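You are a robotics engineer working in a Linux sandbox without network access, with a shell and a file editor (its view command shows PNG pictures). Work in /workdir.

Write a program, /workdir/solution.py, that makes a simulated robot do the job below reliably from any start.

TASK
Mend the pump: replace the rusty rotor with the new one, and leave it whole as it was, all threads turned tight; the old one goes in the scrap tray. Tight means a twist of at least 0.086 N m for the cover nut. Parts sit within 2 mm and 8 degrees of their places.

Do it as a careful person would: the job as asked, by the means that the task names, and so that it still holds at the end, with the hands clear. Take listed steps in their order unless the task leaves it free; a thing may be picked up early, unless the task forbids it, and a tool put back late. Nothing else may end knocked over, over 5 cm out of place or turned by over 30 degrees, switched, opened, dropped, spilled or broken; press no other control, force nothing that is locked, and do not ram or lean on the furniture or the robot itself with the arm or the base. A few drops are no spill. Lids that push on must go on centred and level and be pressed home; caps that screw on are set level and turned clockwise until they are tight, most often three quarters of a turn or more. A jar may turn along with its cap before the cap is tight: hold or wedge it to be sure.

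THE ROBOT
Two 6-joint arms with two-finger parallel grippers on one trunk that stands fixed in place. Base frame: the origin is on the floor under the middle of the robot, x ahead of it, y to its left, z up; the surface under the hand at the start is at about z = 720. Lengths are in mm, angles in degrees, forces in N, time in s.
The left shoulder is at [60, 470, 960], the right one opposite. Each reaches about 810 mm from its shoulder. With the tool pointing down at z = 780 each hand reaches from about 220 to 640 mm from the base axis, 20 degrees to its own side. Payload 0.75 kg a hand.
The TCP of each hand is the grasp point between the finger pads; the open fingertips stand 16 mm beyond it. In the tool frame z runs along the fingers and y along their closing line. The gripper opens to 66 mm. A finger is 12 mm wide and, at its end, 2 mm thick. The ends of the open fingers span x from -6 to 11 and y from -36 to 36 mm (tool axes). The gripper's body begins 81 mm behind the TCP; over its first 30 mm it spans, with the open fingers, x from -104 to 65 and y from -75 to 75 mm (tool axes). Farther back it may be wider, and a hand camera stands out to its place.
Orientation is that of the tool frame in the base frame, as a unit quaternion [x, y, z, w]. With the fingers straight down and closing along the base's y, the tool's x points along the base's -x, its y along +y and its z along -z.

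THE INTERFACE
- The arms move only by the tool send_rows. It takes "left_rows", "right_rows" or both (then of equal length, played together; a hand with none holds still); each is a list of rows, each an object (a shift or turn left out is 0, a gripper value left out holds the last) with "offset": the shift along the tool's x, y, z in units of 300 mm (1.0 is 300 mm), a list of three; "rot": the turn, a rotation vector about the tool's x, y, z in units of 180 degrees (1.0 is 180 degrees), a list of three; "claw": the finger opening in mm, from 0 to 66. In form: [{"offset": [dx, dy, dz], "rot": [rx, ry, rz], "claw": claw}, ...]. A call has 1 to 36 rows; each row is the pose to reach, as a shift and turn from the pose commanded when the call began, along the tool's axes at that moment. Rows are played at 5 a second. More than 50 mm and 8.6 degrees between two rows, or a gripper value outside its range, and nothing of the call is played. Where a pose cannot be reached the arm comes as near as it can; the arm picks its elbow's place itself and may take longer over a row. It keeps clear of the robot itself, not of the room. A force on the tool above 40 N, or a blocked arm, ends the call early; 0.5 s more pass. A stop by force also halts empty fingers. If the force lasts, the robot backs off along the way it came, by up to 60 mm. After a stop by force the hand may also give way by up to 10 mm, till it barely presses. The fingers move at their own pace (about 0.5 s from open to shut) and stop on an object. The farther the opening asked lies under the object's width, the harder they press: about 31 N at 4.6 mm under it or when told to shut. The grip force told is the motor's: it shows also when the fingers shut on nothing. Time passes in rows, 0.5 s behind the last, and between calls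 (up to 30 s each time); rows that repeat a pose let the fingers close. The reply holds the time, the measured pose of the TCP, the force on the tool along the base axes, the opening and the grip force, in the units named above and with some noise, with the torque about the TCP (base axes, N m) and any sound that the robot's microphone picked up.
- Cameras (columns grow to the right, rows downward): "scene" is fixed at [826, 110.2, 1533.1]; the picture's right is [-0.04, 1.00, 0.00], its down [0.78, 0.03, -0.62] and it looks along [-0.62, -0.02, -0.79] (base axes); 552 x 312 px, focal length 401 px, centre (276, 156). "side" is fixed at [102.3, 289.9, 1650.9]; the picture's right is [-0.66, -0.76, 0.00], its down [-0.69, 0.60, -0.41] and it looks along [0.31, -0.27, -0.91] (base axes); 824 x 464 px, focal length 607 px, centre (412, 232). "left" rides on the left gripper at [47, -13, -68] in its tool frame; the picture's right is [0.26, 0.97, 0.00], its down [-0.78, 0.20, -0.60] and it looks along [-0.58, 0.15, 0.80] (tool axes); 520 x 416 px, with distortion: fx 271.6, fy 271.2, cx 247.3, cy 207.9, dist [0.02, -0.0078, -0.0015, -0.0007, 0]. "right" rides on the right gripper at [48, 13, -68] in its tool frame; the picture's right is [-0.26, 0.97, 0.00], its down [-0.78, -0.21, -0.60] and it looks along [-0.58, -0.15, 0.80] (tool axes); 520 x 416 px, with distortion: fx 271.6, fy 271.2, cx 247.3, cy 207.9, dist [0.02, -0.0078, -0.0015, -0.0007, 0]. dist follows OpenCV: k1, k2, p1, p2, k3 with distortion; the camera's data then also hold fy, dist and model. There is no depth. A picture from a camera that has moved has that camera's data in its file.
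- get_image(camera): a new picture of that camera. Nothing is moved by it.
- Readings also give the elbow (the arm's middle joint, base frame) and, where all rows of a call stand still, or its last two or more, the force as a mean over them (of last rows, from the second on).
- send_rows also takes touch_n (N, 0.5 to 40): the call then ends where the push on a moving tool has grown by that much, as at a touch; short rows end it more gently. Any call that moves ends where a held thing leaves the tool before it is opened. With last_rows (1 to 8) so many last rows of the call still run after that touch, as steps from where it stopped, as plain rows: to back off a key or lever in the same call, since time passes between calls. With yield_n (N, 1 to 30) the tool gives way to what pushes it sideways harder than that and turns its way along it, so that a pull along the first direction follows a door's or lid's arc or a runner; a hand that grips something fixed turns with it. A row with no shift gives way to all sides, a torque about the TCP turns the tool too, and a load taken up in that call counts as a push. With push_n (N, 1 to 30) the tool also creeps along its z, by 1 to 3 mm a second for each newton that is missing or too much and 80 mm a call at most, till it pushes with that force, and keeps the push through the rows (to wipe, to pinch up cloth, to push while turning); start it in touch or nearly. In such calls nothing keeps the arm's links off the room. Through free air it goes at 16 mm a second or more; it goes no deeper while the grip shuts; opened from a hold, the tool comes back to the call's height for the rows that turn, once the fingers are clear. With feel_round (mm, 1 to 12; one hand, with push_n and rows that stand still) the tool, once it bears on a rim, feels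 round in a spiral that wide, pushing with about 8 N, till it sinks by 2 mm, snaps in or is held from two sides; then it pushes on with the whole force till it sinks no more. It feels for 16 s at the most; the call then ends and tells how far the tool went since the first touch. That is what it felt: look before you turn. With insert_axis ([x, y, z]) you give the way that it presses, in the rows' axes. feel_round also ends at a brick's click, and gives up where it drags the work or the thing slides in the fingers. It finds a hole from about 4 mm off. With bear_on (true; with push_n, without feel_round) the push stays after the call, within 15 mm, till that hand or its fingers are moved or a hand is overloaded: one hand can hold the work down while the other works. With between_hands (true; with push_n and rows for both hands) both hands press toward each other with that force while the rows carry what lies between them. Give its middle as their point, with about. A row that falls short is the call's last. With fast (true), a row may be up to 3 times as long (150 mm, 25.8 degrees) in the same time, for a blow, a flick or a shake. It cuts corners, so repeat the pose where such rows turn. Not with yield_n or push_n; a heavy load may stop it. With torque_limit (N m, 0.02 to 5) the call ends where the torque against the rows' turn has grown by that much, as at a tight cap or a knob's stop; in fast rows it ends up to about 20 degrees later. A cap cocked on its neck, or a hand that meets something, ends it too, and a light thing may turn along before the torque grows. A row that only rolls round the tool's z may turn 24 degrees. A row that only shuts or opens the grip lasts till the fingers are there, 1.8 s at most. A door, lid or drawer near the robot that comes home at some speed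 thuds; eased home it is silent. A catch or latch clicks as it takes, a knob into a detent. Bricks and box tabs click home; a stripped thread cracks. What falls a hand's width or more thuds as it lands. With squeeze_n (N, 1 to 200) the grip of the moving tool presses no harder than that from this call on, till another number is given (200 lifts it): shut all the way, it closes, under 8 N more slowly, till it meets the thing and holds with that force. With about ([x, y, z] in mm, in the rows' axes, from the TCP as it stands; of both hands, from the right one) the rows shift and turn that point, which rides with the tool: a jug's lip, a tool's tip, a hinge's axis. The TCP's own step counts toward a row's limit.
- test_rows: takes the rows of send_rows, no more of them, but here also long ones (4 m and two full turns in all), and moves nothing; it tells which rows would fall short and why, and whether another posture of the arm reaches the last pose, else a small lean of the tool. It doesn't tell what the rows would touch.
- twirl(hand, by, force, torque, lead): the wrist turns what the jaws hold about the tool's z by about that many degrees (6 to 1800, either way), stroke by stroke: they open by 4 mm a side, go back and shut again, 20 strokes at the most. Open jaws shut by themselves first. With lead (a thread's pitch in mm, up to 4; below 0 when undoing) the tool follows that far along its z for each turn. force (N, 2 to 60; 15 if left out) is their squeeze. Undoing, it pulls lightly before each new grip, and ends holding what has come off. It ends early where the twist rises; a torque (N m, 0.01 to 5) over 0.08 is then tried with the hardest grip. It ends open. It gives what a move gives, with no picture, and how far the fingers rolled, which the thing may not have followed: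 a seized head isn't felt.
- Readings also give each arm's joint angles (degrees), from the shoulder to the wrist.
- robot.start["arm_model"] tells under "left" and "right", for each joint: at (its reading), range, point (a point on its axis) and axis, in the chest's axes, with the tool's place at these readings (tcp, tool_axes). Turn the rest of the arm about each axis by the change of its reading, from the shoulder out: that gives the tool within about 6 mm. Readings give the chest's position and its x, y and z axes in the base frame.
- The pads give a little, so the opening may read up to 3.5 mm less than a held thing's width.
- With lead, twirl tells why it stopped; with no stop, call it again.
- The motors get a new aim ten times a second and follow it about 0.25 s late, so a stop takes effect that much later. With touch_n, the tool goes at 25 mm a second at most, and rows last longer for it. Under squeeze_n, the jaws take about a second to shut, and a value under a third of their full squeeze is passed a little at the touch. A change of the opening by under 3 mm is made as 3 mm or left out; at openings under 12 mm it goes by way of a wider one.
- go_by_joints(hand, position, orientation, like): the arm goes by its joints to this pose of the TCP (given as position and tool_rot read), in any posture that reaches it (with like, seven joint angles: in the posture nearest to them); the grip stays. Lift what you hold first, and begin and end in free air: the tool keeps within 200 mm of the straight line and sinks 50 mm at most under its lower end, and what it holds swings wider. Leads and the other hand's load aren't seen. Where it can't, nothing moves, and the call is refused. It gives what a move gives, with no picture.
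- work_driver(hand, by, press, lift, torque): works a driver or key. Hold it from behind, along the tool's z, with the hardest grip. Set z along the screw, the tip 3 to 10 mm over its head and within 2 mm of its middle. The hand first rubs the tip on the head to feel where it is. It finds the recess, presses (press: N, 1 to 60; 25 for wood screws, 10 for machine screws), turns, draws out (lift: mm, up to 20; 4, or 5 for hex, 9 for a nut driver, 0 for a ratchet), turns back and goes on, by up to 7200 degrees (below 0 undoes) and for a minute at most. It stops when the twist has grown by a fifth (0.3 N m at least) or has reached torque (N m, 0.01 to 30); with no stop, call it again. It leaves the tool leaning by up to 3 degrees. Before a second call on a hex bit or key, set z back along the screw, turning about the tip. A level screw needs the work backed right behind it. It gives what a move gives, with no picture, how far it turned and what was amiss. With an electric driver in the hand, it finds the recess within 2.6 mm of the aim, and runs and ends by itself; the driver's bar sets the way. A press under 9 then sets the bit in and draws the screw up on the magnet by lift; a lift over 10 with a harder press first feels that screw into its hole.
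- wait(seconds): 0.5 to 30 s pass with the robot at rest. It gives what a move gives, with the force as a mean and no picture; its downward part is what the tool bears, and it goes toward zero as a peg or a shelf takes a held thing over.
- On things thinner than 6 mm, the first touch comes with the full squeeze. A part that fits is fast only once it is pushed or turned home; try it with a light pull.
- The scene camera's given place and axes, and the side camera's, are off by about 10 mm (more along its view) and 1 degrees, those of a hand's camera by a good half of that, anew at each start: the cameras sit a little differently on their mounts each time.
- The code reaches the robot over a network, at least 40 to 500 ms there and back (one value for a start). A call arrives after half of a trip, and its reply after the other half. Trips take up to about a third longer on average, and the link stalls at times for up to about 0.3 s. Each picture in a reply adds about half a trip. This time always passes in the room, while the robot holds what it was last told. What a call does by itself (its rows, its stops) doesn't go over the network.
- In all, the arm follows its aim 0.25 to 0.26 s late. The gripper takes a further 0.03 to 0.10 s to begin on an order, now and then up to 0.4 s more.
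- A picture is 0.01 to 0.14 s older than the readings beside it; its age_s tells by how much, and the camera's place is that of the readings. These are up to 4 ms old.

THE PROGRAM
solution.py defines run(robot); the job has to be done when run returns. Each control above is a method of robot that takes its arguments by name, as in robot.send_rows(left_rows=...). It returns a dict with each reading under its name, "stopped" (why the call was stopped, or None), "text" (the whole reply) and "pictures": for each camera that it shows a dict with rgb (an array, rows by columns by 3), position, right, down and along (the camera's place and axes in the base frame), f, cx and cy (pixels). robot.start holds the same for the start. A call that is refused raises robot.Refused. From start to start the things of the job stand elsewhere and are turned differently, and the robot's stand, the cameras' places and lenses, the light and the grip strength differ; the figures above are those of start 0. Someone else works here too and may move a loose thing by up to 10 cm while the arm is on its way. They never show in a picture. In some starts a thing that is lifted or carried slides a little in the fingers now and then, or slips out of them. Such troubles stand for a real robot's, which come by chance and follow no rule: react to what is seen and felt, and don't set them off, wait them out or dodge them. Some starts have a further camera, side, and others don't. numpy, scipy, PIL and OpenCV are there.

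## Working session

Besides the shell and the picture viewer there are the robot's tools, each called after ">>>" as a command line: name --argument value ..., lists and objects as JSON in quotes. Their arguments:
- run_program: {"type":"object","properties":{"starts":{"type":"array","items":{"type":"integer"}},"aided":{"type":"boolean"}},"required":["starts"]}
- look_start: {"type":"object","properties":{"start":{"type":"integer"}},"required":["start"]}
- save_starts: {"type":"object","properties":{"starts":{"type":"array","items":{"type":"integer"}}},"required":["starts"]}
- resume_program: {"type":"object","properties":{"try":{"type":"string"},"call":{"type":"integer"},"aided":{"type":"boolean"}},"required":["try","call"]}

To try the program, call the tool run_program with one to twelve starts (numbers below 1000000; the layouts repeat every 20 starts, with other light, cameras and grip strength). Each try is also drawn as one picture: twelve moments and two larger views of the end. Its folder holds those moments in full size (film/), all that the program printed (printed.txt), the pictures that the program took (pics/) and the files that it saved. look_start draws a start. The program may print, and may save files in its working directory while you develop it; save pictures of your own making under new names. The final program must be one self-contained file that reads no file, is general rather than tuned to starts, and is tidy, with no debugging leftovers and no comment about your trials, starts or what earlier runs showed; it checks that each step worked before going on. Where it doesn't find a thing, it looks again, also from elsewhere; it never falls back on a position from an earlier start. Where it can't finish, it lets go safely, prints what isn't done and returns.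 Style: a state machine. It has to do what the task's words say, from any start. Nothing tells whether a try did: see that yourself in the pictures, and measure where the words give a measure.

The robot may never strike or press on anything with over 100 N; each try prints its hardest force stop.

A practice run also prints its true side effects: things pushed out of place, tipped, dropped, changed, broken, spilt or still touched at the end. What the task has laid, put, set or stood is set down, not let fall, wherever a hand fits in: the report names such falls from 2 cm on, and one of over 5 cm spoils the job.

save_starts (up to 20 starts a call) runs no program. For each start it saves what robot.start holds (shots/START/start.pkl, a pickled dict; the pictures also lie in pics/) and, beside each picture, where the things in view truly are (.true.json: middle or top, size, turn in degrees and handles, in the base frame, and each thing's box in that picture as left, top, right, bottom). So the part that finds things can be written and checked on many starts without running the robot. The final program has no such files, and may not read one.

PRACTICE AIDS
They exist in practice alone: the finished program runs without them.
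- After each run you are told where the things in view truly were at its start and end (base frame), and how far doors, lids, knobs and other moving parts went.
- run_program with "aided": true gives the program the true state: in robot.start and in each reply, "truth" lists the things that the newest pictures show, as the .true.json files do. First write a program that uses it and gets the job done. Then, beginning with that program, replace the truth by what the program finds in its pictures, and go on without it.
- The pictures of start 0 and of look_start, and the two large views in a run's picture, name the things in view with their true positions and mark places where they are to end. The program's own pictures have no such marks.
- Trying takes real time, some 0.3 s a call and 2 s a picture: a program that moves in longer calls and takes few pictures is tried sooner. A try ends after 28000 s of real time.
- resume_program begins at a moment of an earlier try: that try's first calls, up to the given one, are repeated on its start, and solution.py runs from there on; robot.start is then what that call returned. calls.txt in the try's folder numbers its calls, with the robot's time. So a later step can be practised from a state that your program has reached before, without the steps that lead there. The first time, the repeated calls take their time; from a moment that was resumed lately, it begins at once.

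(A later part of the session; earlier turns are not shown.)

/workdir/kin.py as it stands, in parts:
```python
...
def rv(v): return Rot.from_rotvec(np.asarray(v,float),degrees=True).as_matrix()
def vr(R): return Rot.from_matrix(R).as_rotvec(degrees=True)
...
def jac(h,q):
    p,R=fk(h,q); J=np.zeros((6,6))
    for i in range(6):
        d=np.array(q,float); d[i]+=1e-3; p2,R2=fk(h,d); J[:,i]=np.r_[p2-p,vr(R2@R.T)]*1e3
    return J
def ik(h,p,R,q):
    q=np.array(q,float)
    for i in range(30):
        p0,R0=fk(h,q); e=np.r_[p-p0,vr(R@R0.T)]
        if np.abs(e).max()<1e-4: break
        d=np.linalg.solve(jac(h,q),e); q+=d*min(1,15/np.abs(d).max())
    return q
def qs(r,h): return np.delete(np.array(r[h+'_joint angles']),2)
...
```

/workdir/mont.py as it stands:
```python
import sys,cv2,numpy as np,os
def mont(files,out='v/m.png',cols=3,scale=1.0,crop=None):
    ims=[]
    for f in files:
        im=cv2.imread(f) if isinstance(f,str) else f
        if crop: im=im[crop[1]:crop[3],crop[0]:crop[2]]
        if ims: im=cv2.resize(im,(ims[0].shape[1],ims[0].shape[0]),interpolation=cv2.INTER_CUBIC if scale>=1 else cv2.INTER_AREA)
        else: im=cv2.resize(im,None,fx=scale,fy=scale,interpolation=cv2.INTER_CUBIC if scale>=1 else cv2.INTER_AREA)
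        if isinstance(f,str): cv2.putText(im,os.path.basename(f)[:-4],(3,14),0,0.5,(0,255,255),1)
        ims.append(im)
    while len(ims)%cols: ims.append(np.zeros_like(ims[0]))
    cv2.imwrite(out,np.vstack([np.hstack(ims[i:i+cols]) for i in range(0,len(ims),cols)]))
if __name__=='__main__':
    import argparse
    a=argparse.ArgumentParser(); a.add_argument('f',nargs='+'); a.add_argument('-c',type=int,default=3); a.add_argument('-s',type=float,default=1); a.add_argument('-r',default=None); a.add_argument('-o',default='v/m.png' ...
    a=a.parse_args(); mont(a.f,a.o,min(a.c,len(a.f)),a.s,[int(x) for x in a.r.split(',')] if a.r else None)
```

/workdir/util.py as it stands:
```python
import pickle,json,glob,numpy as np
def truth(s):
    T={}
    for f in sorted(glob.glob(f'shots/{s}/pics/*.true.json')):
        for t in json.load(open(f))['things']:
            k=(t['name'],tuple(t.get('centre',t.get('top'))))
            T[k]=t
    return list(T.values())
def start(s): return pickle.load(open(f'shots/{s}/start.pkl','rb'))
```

>>> run_program --starts '[0]' --aided true

```text
start 0: the program ran to its end; ended at 128 s after 109 calls; force stops 2, the hardest at 55 N; side effects: none; picture: runs/003_start0/film.png
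truly, at the start (base frame, mm): rotor middle [467.0, -18.0, 751.0], turned -99.0 degrees; pump cover middle [370.0, 70.0, 786.0], turned -90.0 degrees; cover nut middle [370.0, 118.0, 788.0], turned -90.0 degrees; cover nut middle [370.0, 22.0, 788.0], turned -90.0 degrees; rusty rotor middle [370.0, 70.0, 781.0], turned -90.0 degrees; scrap top [410.0, 240.0, 724.0], turned -90.0 degrees; kitchen roll middle [620.0, 270.0, 835.0], turned 90.0 degrees; rotor rest middle [440.0, -100.0, 731.0], turned -90.0 degrees; scrap tray middle [410.0, 240.0, 735.0], turned -90.0 degrees; leaflet middle [634.0, -12.0, 853.0], turned -90.0 degrees
truly, at the end (base frame, mm): rotor middle [467.0, -18.0, 751.0], turned -99.0 degrees; pump cover middle [370.0, 70.0, 786.0], turned -90.0 degrees; cover nut middle [370.0, 118.0, 788.0], turned -90.0 degrees; cover nut middle [370.0, 22.0, 788.0], turned -90.0 degrees; rusty rotor middle [370.0, 70.0, 781.0], turned -91.0 degrees; scrap top [410.0, 240.0, 724.0], turned -90.0 degrees; scrap tray middle [410.0, 240.0, 735.0], turned -90.0 degrees; rotor rest middle [440.0, -100.0, 731.0], turned -90.0 degrees; leaflet middle [634.0, -12.0, 853.0], turned -90.0 degrees; folded blue shorts middle [329.0, -412.0, 744.0], turned -89.0 degrees; folded blue shorts middle [333.0, -408.0, 728.0], turned -91.0 degrees; kitchen roll middle [620.0, 270.0, 835.0], turned 90.0 degrees
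6.0 0.1 None 95.4 ['stops so far: 2, the hardest at 55 N']
82 go left at [383.6  87.7 845.1] err [13.6 17.7 -4.9] [1.54 0.73 3.08] [0.9, -0.4, 0.9] [0.14, 0.05, -0.06] 66.0 0.0 None 98.0 ['stops so far: 2, the hardest at 55 N']
84 go left at [381.4 104.  830.6] err [ 11.4  14.  -19.4] [ 2.48  2.08 -8.79] [4.2, -5.6, -0.8] [0.12, 0.08, -0.06] 66.0 0.1 None 100.0 ['left hand out of reach, approached as far as the arm can: row 5 (row 5: joint 6 at its end (1 is at the shoulder); short by 2.0 mm and 4.0 degrees)', 'stops so far: 2, the hardest at 55 N']
86 go left at [381.2  84.1 847.7] err [11.2 14.1 -2.3] [ 1.05  1.05 -7.86] [-3.7, 4.7, 0.4] [-0.02, -0.06, 0.06] 66.0 0.1 None 102.6 ['stops so far: 2, the hardest at 55 N']
88 go left at [381.3  82.8 846.2] err [11.3 12.8 -3.8] [ 1.01  0.95 -7.72] [-1.7, 2.4, 1.1] [-0.11, -0.07, 0.05] 66.0 0.0 None 107.3 ['stops so far: 2, the hardest at 55 N']
90 go left at [381.3  83.  846.5] err [11.3 13.  -3.5] [ 1.14  1.14 -7.86] [-0.4, 0.7, 0.5] [0.11, 0.08, 0.03] 66.0 0.0 None 109.9 ['stops so far: 2, the hardest at 55 N']
92 go left at [375.7  54.7 846.2] err [ 5.7 14.7 -3.8] [ 1.12  1.04 -7.69] [-3.7, 5.4, -0.2] [-0.14, -0.06, 0.04] 66.0 0.0 None 112.1 ['stops so far: 2, the hardest at 55 N']
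94 go left at [379.2  84.1 859.3] err [  9.2  14.1 -20.7] [ 2.41  2.29 -8.49] [2.0, -3.2, -1.7] [-0.08, -0.09, -0.02] 66.0 0.0 None 116.5 ['stops so far: 2, the hardest at 55 N']
96 go left at [378.9  84.5 860. ] err [  8.9  14.5 -20. ] [ 2.41  2.29 -8.37] [1.9, -2.0, -2.4] [-0.07, -0.09, -0.01] 50.0 0.1 None 118.3 ['stops so far: 2, the hardest at 55 N']
98 go left at [379.1  84.4 860.5] err [  9.1  14.4 -19.5] [ 2.41  2.29 -8.37] [2.1, -1.5, -1.8] [-0.09, -0.11, -0.01] 40.1 0.1 None 120.1 ['stops so far: 2, the hardest at 55 N']
100 go left at [379.4  84.3 860.8] err [  9.4  14.3 -19.2] [ 2.41  2.29 -8.37] [1.4, -1.6, -1.7] [-0.09, -0.06, 0.02] 29.9 0.0 None 121.7 ['stops so far: 2, the hardest at 55 N']
102 go left at [379.5  84.3 861.2] err [  9.5  14.3 -18.8] [ 2.29  2.29 -8.37] [1.5, -1.6, -1.8] [0.03, -0.03, 0.03] 20.1 0.1 None 123.5 ['stops so far: 2, the hardest at 55 N']
104 go left at [379.7  84.3 862.1] err [  9.7  14.3 -17.9] [ 2.29  2.29 -8.37] [2.1, -2.4, -2.3] [0.01, -0.02, 0.01] 12.9 0.1 None 125.2 ['stops so far: 2, the hardest at 55 N']
106 go left at [379.8  84.3 862.5] err [  9.8  14.3 -17.5] [ 2.29  2.29 -8.37] [3.3, -3.1, -1.7] [0.07, 0.08, 0.04] 0.0 24.0 None 127.1 ['stops so far: 2, the hardest at 55 N']
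```

```bash
cd /workdir; head -12 runs/003_start0/printed.txt | cut -c1-400; python3 -c "
from kin import *
np.set_printoptions(linewidth=200,suppress=True,precision=2)
L=pickle.load(open('runs/003_start0/log.pkl','rb'))
k=0
for e in L:
    if e['tag']=='ramp':
        k+=1
        if k%2: continue
        h=e['h']; q=qs(e['r'],h); qc=ik(h,*e['cmd'],q); J=jac(h,q); F=np.r_[e['r'][h+'_contact_force'],e['r'][h+'_torque']]
        J[:3]*=57.3/1000
        print(round(qc[0],2),q,q-qc,J.T@F)
"; python3 -c "import matplotlib"
```

```text
1 joints right at [ 329.9 -277.9  990.2] err [-0.1  2.1 -9.8] [-1.15  1.6   0.11] [3.6, 2.8, 0.8] [-0.07, 0.13, -0.06] 66.0 0.1 None 2.0 []
2 joints left at [367.7  75.3 894.3] err [-2.3  5.3 -5.7] [ 1.15  0.92 -0.11] [-4.0, 6.3, 0.8] [0.12, 0.1, 0.02] 66.0 0.0 None 3.5 []
70 go left at [368.8  71.6 848.2] err [-1.2  1.6 -1.8] [0.34 0.34 0.11] [0.2, -0.5, 1.6] [0.13, 0.11, 0.0] 66.0 0.1 None 85.2 []
72 go left at [396.4  73.4 844.8] err [-3.6  3.4 -5.2] [0.57 0.57 0.11] [-4.7, 5.2, -0.5] [-0.13, -0.09, -0.01] 66.0 0.0 None 86.8 []
74 go left at [378.6  97.2 821.8] err [  8.6 -20.8  -8.2] [-1.83 -0.46  2.63] [-3.9, 4.6, 1.5] [-0.14, -0.02, 0.04] 66.0 0.1 stopped in row 5 (left hand): the force on the tool passed its limit at 49 N (the readings are from after the stop); the commanded pose is now the measured one 88.6 ['stops so far: 1, the hardest at 49 N', 'stopped in row 5 (left hand): the force on the tool passed its limit
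76 go left at [386.2  42.  809.7] err [ 16.2  20.  -20.3] [2.75 1.26 3.55] [6.9, -7.1, 0.0] [0.14, -0.01, -0.06] 66.0 0.0 stopped in row 5 (left hand): the force on the tool passed its limit at 55 N (the readings are from after the stop); the commanded pose is now the measured one 90.6 ['stops so far: 2, the hardest at 55 N', 'stopped in row 5 (left hand): the force on the tool passed its limit at
78 go left at [406.  138.6 812.1] err [  6.   20.6 -17.9] [2.52 1.95 3.55] [4.8, -5.4, -3.0] [0.08, 0.05, 0.01] 66.0 0.0 None 92.8 ['stops so far: 2, the hardest at 55 N']
80 go left at [385.1  89.  844.8] err [15.1 19.  -5.2] [1.55 0.76 3.31] [-4.2, 4.8, -0.3] [-0.09, -0.09, -0.04] 66.0 0.1 None 95.4 ['stops so far: 2, the hardest at 55 N']
82 go left at [383.6  87.7 845.1] err [13.6 17.7 -4.9] [1.54 0.73 3.08] [0.9, -0.4, 0.9] [0.14, 0.05, -0.06] 66.0 0.0 None 98.0 ['stops so far: 2, the hardest at 55 N']
84 go left at [381.4 104.  830.6] err [ 11.4  14.  -19.4] [ 2.48  2.08 -8.79] [4.2, -5.6, -0.8] [0.12, 0.08, -0.06] 66.0 0.1 None 100.0 ['left hand out of reach, approached as far as the arm can: row 5 (row 5: joint 6 at its end (1 is at the shoulder); short by 2.0 mm and 4.0 degrees)', 'stops so far: 2, the hardest at 55 N']
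86 go left at [381.2  84.1 847.7] err [11.2 14.1 -2.3] [ 1.05  1.05 -7.86] [-3.7, 4.7, 0.4] [-0.02, -0.06, 0.06] 66.0 0.1 None 102.6 ['stops so far: 2, the hardest at 55 N']
88 go left at [381.3  82.8 846.2] err [11.3 12.8 -3.8] [ 1.01  0.95 -7.72] [-1.7, 2.4, 1.1] [-0.11, -0.07, 0.05] 66.0 0.0 None 107.3 ['stops so far: 2, the hardest at 55 N']
52.52 [52.4 34.2 71.6  0.1 75.5 52.2] [-0.12  0.18  0.79 -0.2   0.03 -0.32] [ 0.23  0.4   1.48  0.04  1.07 -0.01]
52.82 [52.7 34.4 71.6  0.5 75.5 52.7] [-0.12  0.08  1.09 -0.1  -0.27 -0.12] [ 0.33  0.33  1.79  0.05  1.3  -0.01]
53.12 [53.  34.9 71.1  0.7 75.8 52.8] [-0.12  0.28  0.89 -0.2  -0.27 -0.32] [-0.32 -0.28  0.25 -0.16  0.41 -0.04]
53.42 [53.2 35.3 70.7  1.1 76.1 53. ] [-0.22  0.38  0.79 -0.1  -0.27 -0.42] [ 0.3   0.82  2.16  0.06  1.34 -0.04]
53.72 [53.6 35.7 70.2  1.2 76.5 53.5] [-0.12  0.48  0.59 -0.3  -0.17 -0.22] [-0.15 -0.14  0.84 -0.11  0.68 -0.03]
53.42 [53.4 35.7 70.2  1.2 76.4 53.4] [-0.02  0.78  0.29 -0.    0.03 -0.02] [ 0.17 -0.73 -0.71  0.07 -0.15  0.  ]
53.12 [53.2 35.7 70.6  1.  76.  53.2] [ 0.08  1.08  0.39  0.1  -0.07  0.08] [ 0.15 -0.65 -1.17  0.14 -0.59  0.05]
52.82 [52.8 35.7 70.6  1.  76.  52.9] [-0.02  1.38  0.09  0.4   0.23  0.08] [-0.08  0.66  1.02  0.01  0.46  0.04]
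52.52 [52.5 35.7 71.1  0.5 75.5 52.5] [-0.02  1.68  0.29  0.2   0.03 -0.02] [ 0.42 -1.26 -1.97  0.16 -0.95  0.  ]
52.22 [52.3 35.6 71.3  0.2 75.3 52.5] [0.08 1.88 0.19 0.2  0.13 0.28] [ 0.53 -0.66 -1.18  0.24 -0.62 -0.  ]
51.92 [52.  35.6 71.7  0.  74.8 52. ] [ 0.08  2.18  0.29  0.3  -0.07  0.08] [ 0.12 -0.02 -1.63  0.04 -1.25  0.  ]
51.62 [51.7 35.5 71.9 -0.4 74.4 51.8] [ 0.08  2.38  0.19  0.2  -0.17  0.18] [ 0.11 -0.5  -2.33  0.12 -1.62  0.01]
51.32 [51.4 35.3 72.2 -0.8 74.2 51.3] [ 0.08  2.48  0.19  0.1  -0.07 -0.02] [ 0.04 -0.02 -2.03  0.05 -1.55  0.04]
51.02 [51.1 35.2 72.4 -1.1 74.2 51.1] [0.08 2.68 0.09 0.1  0.23 0.08] [ 0.69  0.1  -1.25  0.27 -1.05  0.01]
50.72 [50.7 34.8 72.6 -1.4 73.9 50.6] [-0.02  2.58 -0.01  0.1   0.23 -0.12] [ 0.32 -0.19 -1.8   0.16 -1.35  0.04]
51.02 [51.  34.7 72.7 -1.4 73.9 50.8] [-0.02  2.18  0.39 -0.2  -0.07 -0.22] [-0.36 -0.09 -1.52 -0.17 -1.18 -0.  ]
51.32 [51.2 34.6 72.6 -1.1 74.1 50.9] [-0.12  1.78  0.59 -0.2  -0.17 -0.42] [ 0.35  0.81  0.26  0.13 -0.19  0.01]
51.62 [51.6 34.6 72.5 -0.9 74.4 51.5] [-0.02  1.48  0.79 -0.3  -0.17 -0.12] [-0.12  1.18  1.22 -0.09  0.38 -0.03]
51.92 [51.9 34.6 72.3 -0.3 74.5 51.7] [-0.02  1.18  0.89  0.   -0.37 -0.22] [-0.04  0.49  0.89  0.01  0.43 -0.01]
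52.22 [52.1 34.6 72.2  0.1 74.7 52. ] [-0.12  0.88  1.09  0.1  -0.47 -0.22] [-0.32  1.12  1.44 -0.16  0.56  0.01]
52.52 [52.5 34.6 71.6  0.1 75.4 52.3] [-0.02  0.58  0.79 -0.2  -0.07 -0.22] [-0.14  0.91  2.13 -0.14  1.32 -0.03]
52.82 [52.7 34.7 71.1  0.6 75.8 52.7] [-0.12  0.38  0.59 -0.    0.03 -0.12] [-0.16  0.65  2.02 -0.17  1.27 -0.06]
53.12 [53.  34.8 71.   0.6 75.8 53. ] [-0.12  0.18  0.79 -0.3  -0.27 -0.12] [-0.07 -0.43  0.38 -0.08  0.55 -0.04]
53.42 [53.2 35.1 70.8  1.1 76.1 53.3] [-0.22  0.18  0.89 -0.1  -0.27 -0.12] [-0.04  0.39  1.94 -0.08  1.37 -0.02]
53.72 [53.6 35.6 70.2  1.2 76.6 53.6] [-0.12  0.38  0.59 -0.3  -0.07 -0.12] [ 0.21  1.11  2.22  0.02  1.22 -0.05]
53.42 [53.4 35.7 70.2  1.2 76.6 53.4] [-0.02  0.78  0.29 -0.    0.23 -0.02] [-0.03 -0.05  0.51 -0.05  0.4   0.04]
53.12 [53.1 35.7 70.2  1.  76.3 53.2] [-0.02  1.08 -0.01  0.1   0.23  0.08] [ 0.31 -0.15  0.05  0.18  0.08  0.02]
52.82 [52.9 35.7 70.3  0.8 76.2 53.1] [ 0.08  1.38 -0.21  0.2   0.43  0.28] [ 0.31  0.26  0.09  0.16 -0.07 -0.  ]
52.52 [52.6 35.6 71.1  0.4 75.3 52.5] [ 0.08  1.58  0.29  0.1  -0.17 -0.02] [ 0.09 -0.32 -1.31  0.01 -0.94  0.03]
52.22 [52.2 35.6 71.2  0.2 75.3 52.2] [-0.02  1.88  0.09  0.2   0.13 -0.02] [-0.02 -0.12 -1.47  0.04 -1.1   0.03]Traceback (most recent call last):
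  File "<string>", line 1, in <module>
    import matplotlib
ModuleNotFoundError: No module named 'matplotlib'
```

```bash
cd /workdir; python3 mont.py $(ls runs/003_start0/pics/*_left.png | sed -n '9,20p') -c 4 -s 0.8
```

```text
(no output)
```

View /workdir/v/m.png

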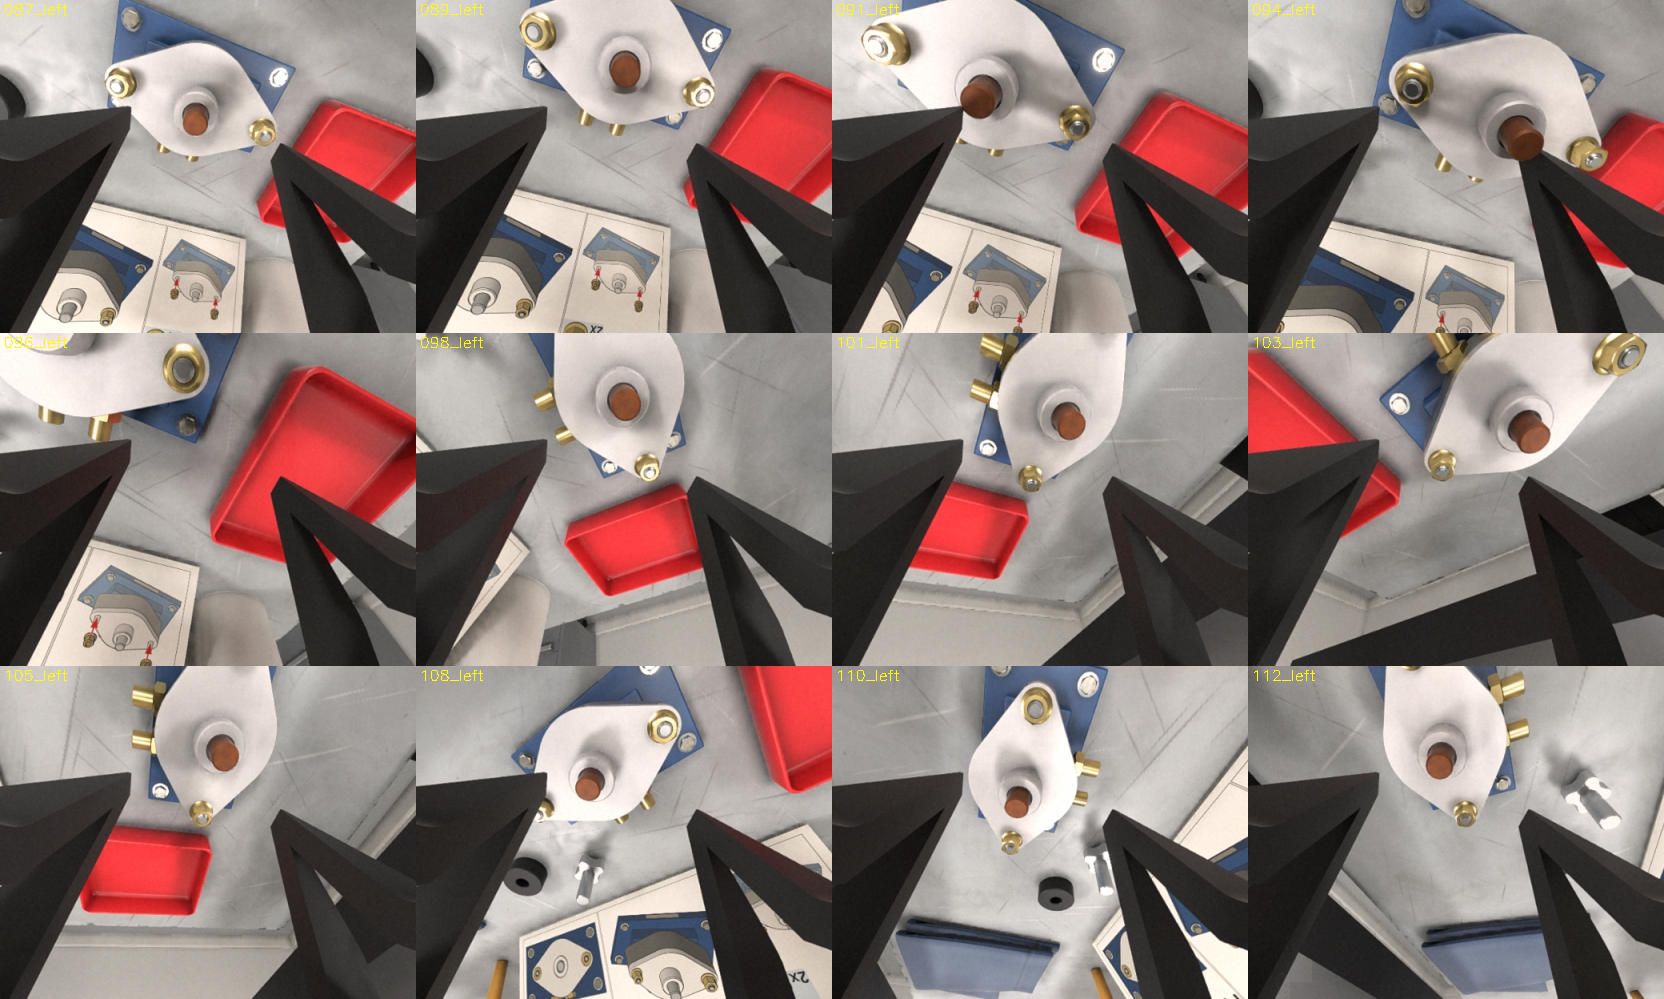

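```bash
cd /workdir
python3 mont.py runs/003_start0/pics/003_left.png runs/002_start0/pics/020_right.png -c 1 -s 3 -r 100,0,520,220
```

```text
(no output)
```

View /workdir/v/m.png

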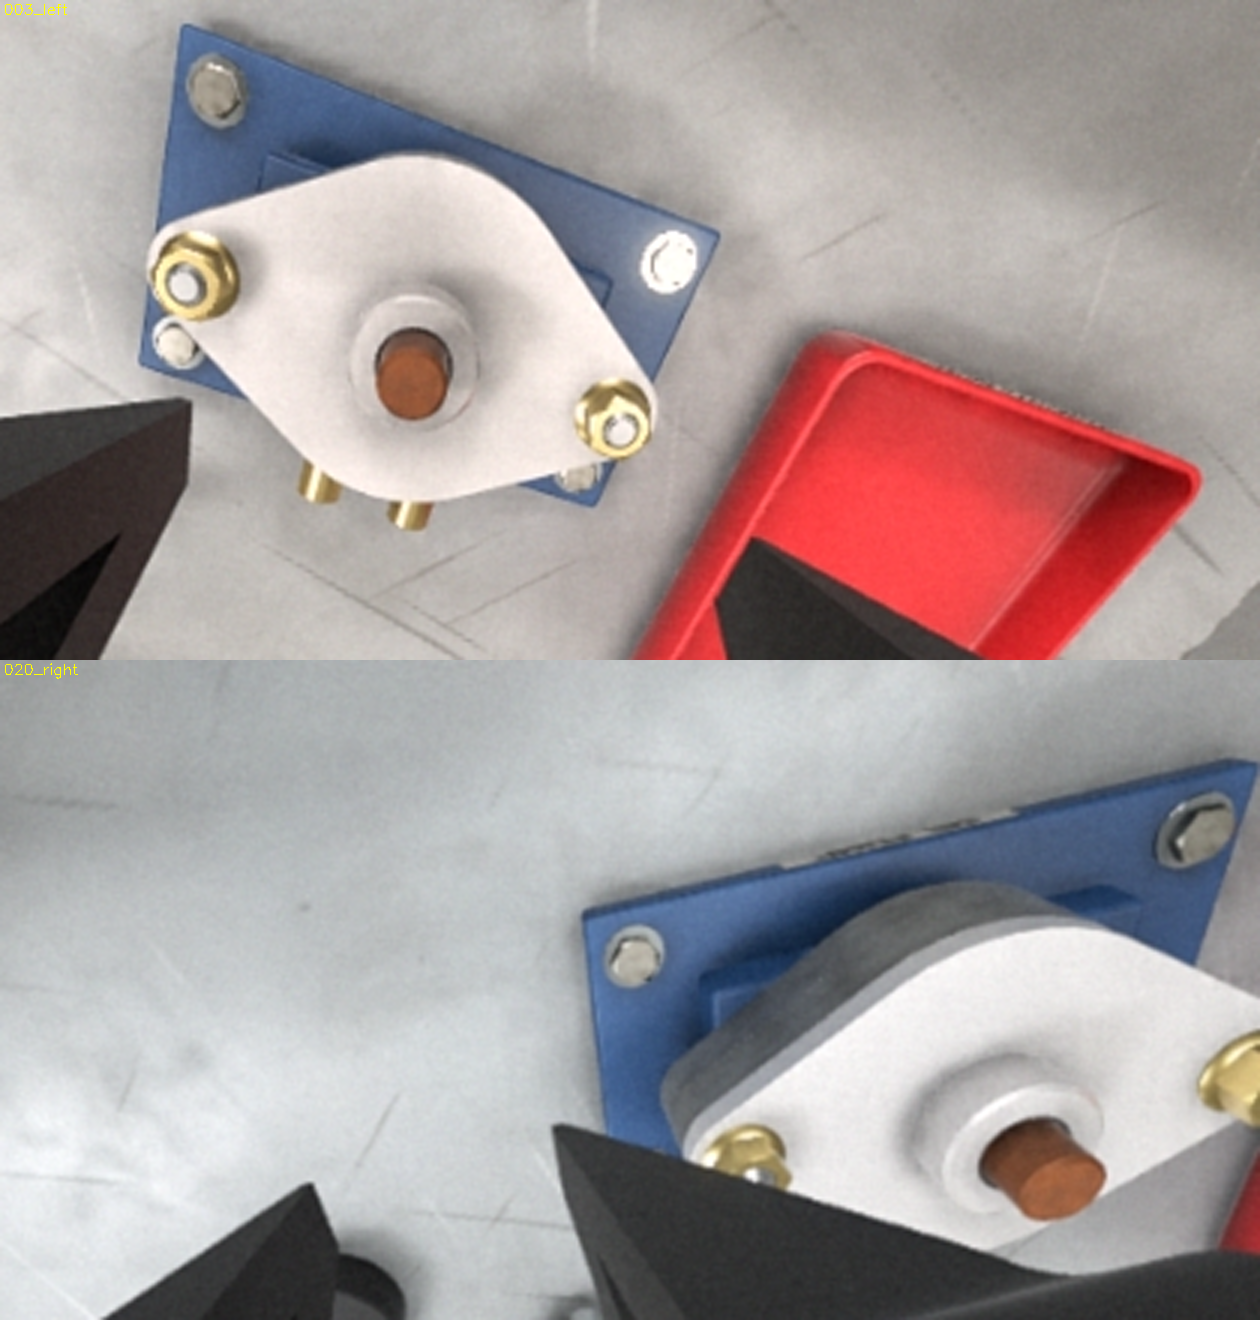

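```bash
cd /workdir; cat > t1.py <<'E'
from kin import *
import cv2
from scipy.optimize import least_squares
np.set_printoptions(linewidth=200,suppress=True,precision=2)
L=pickle.load(open('runs/003_start0/log.pkl','rb'))
e=[e for e in L if 'pic' in e][0]; P=e['pic']
K=np.array([[P['f'],0,P['cx']],[0,P['fy'],P['cy']],[0,0,1]])
uv=np.array([(183,24),(720,234),(594,505),(139,365),(185,286),(620,430),(412,381),(217,91),(668,262),(195,276),(613,418)])/3+[100,0]
R0=np.array([P['right'],P['down'],P['along']]).T
def f(x):
    a,b,zs,ba,bb=x[6:]; zp=726
    X=np.array([(-a,-b,zp),(-a,b,zp),(a,b,zp),(a,-b,zp),(0,-48,zs),(0,48,zs),(0,0,812),(-ba,-bb,zp+1),(-ba,bb,zp+1),(0,-48,783),(0,48,783)])+[370,70,0]
    R=rv(x[3:6])@R0; c=P['position']+x[:3]
    return (cv2.projectPoints((X-c)@R,np.zeros(3),np.zeros(3),K,P['dist'])[0][:,0]-uv).ravel()
r=least_squares(f,[0]*6+[45,70,792,35,60]); print(r.x,r.fun)
from util import *
for s in range(0,20,3):
  d=start(s)
  for h in('left','right'):
    P=d['pictures'][h]; m=d['arm_model'][h]; p,R=np.array(d[h+'_position']),Rot.from_quat(d[h+'_tool_rot']).as_matrix()
    print(s,h,R.T@(P['position']-p),vr(R.T@np.array([P['right'],P['down'],P['along']]).T),P['f'],P['fy'],P['cx'],P['cy'],P['dist'],P['rgb'].shape)
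E
python3 t1.py
```

```text
[  8.11  -0.02   7.91  -2.13   4.36   3.4   41.72  72.08 793.38  31.19  61.81] [-0.16  0.23 -0.23 -0.19 -0.02  0.67  0.03 -0.28 -0.28 -0.73  0.37 -0.07 -0.24  1.21 -0.01  0.1   0.07 -0.09  0.66 -0.09 -0.2  -0.79]
0 left [ 48.25 -11.82 -67.57] [-31.02 -23.94  72.4 ] 271.6 271.2 247.3 207.9 [ 0.02 -0.01 -0.   -0.    0.  ] (416, 520, 3)
0 right [ 47.06  12.06 -68.57] [-25.57 -33.41 100.78] 271.6 271.2 247.3 207.9 [ 0.02 -0.01 -0.   -0.    0.  ] (416, 520, 3)
3 left [ 44.69 -10.79 -64.22] [-31.18 -23.89  72.51] 271.6 271.2 247.3 207.9 [ 0.02 -0.01 -0.   -0.    0.  ] (416, 520, 3)
3 right [ 48.33  12.25 -68.62] [-25.64 -33.35 100.79] 271.6 271.2 247.3 207.9 [ 0.02 -0.01 -0.   -0.    0.  ] (416, 520, 3)
6 left [ 47.32 -11.79 -67.7 ] [-31.1  -23.89  72.43] 271.6 271.2 247.3 207.9 [ 0.02 -0.01 -0.   -0.    0.  ] (416, 520, 3)
6 right [ 48.09  12.01 -68.44] [-25.58 -33.43 100.85] 271.6 271.2 247.3 207.9 [ 0.02 -0.01 -0.   -0.    0.  ] (416, 520, 3)
9 left [ 46.72 -12.15 -67.53] [-31.29 -23.98  72.41] 271.6 271.2 247.3 207.9 [ 0.02 -0.01 -0.   -0.    0.  ] (416, 520, 3)
9 right [ 47.99  12.65 -68.72] [-25.57 -33.39 100.79] 271.6 271.2 247.3 207.9 [ 0.02 -0.01 -0.   -0.    0.  ] (416, 520, 3)
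12 left [ 43.19 -10.59 -60.57] [-31.25 -24.02  72.4 ] 271.6 271.2 247.3 207.9 [ 0.02 -0.01 -0.   -0.    0.  ] (416, 520, 3)
12 right [ 47.04  12.07 -68.51] [-25.78 -33.25 100.81] 271.6 271.2 247.3 207.9 [ 0.02 -0.01 -0.   -0.    0.  ] (416, 520, 3)
15 left [ 47.71 -13.52 -67.75] [-31.12 -23.91  72.53] 271.6 271.2 247.3 207.9 [ 0.02 -0.01 -0.   -0.    0.  ] (416, 520, 3)
15 right [ 47.21  12.99 -68.3 ] [-25.54 -33.36 100.78] 271.6 271.2 247.3 207.9 [ 0.02 -0.01 -0.   -0.    0.  ] (416, 520, 3)
18 left [ 46.84 -12.69 -67.68] [-31.17 -24.01  72.48] 271.6 271.2 247.3 207.9 [ 0.02 -0.01 -0.   -0.    0.  ] (416, 520, 3)
18 right [ 47.96  13.24 -68.42] [-25.72 -33.39 100.86] 271.6 271.2 247.3 207.9 [ 0.02 -0.01 -0.   -0.    0.  ] (416, 520, 3)
```

```bash
cd /workdir; python3 mont.py $(for s in 1 2 3 4 5 7 9 11 12 14 15 18; do echo shots/$s/pics/000_right.png; done) -c 4 -s 0.8
```

```text
(no output)
```

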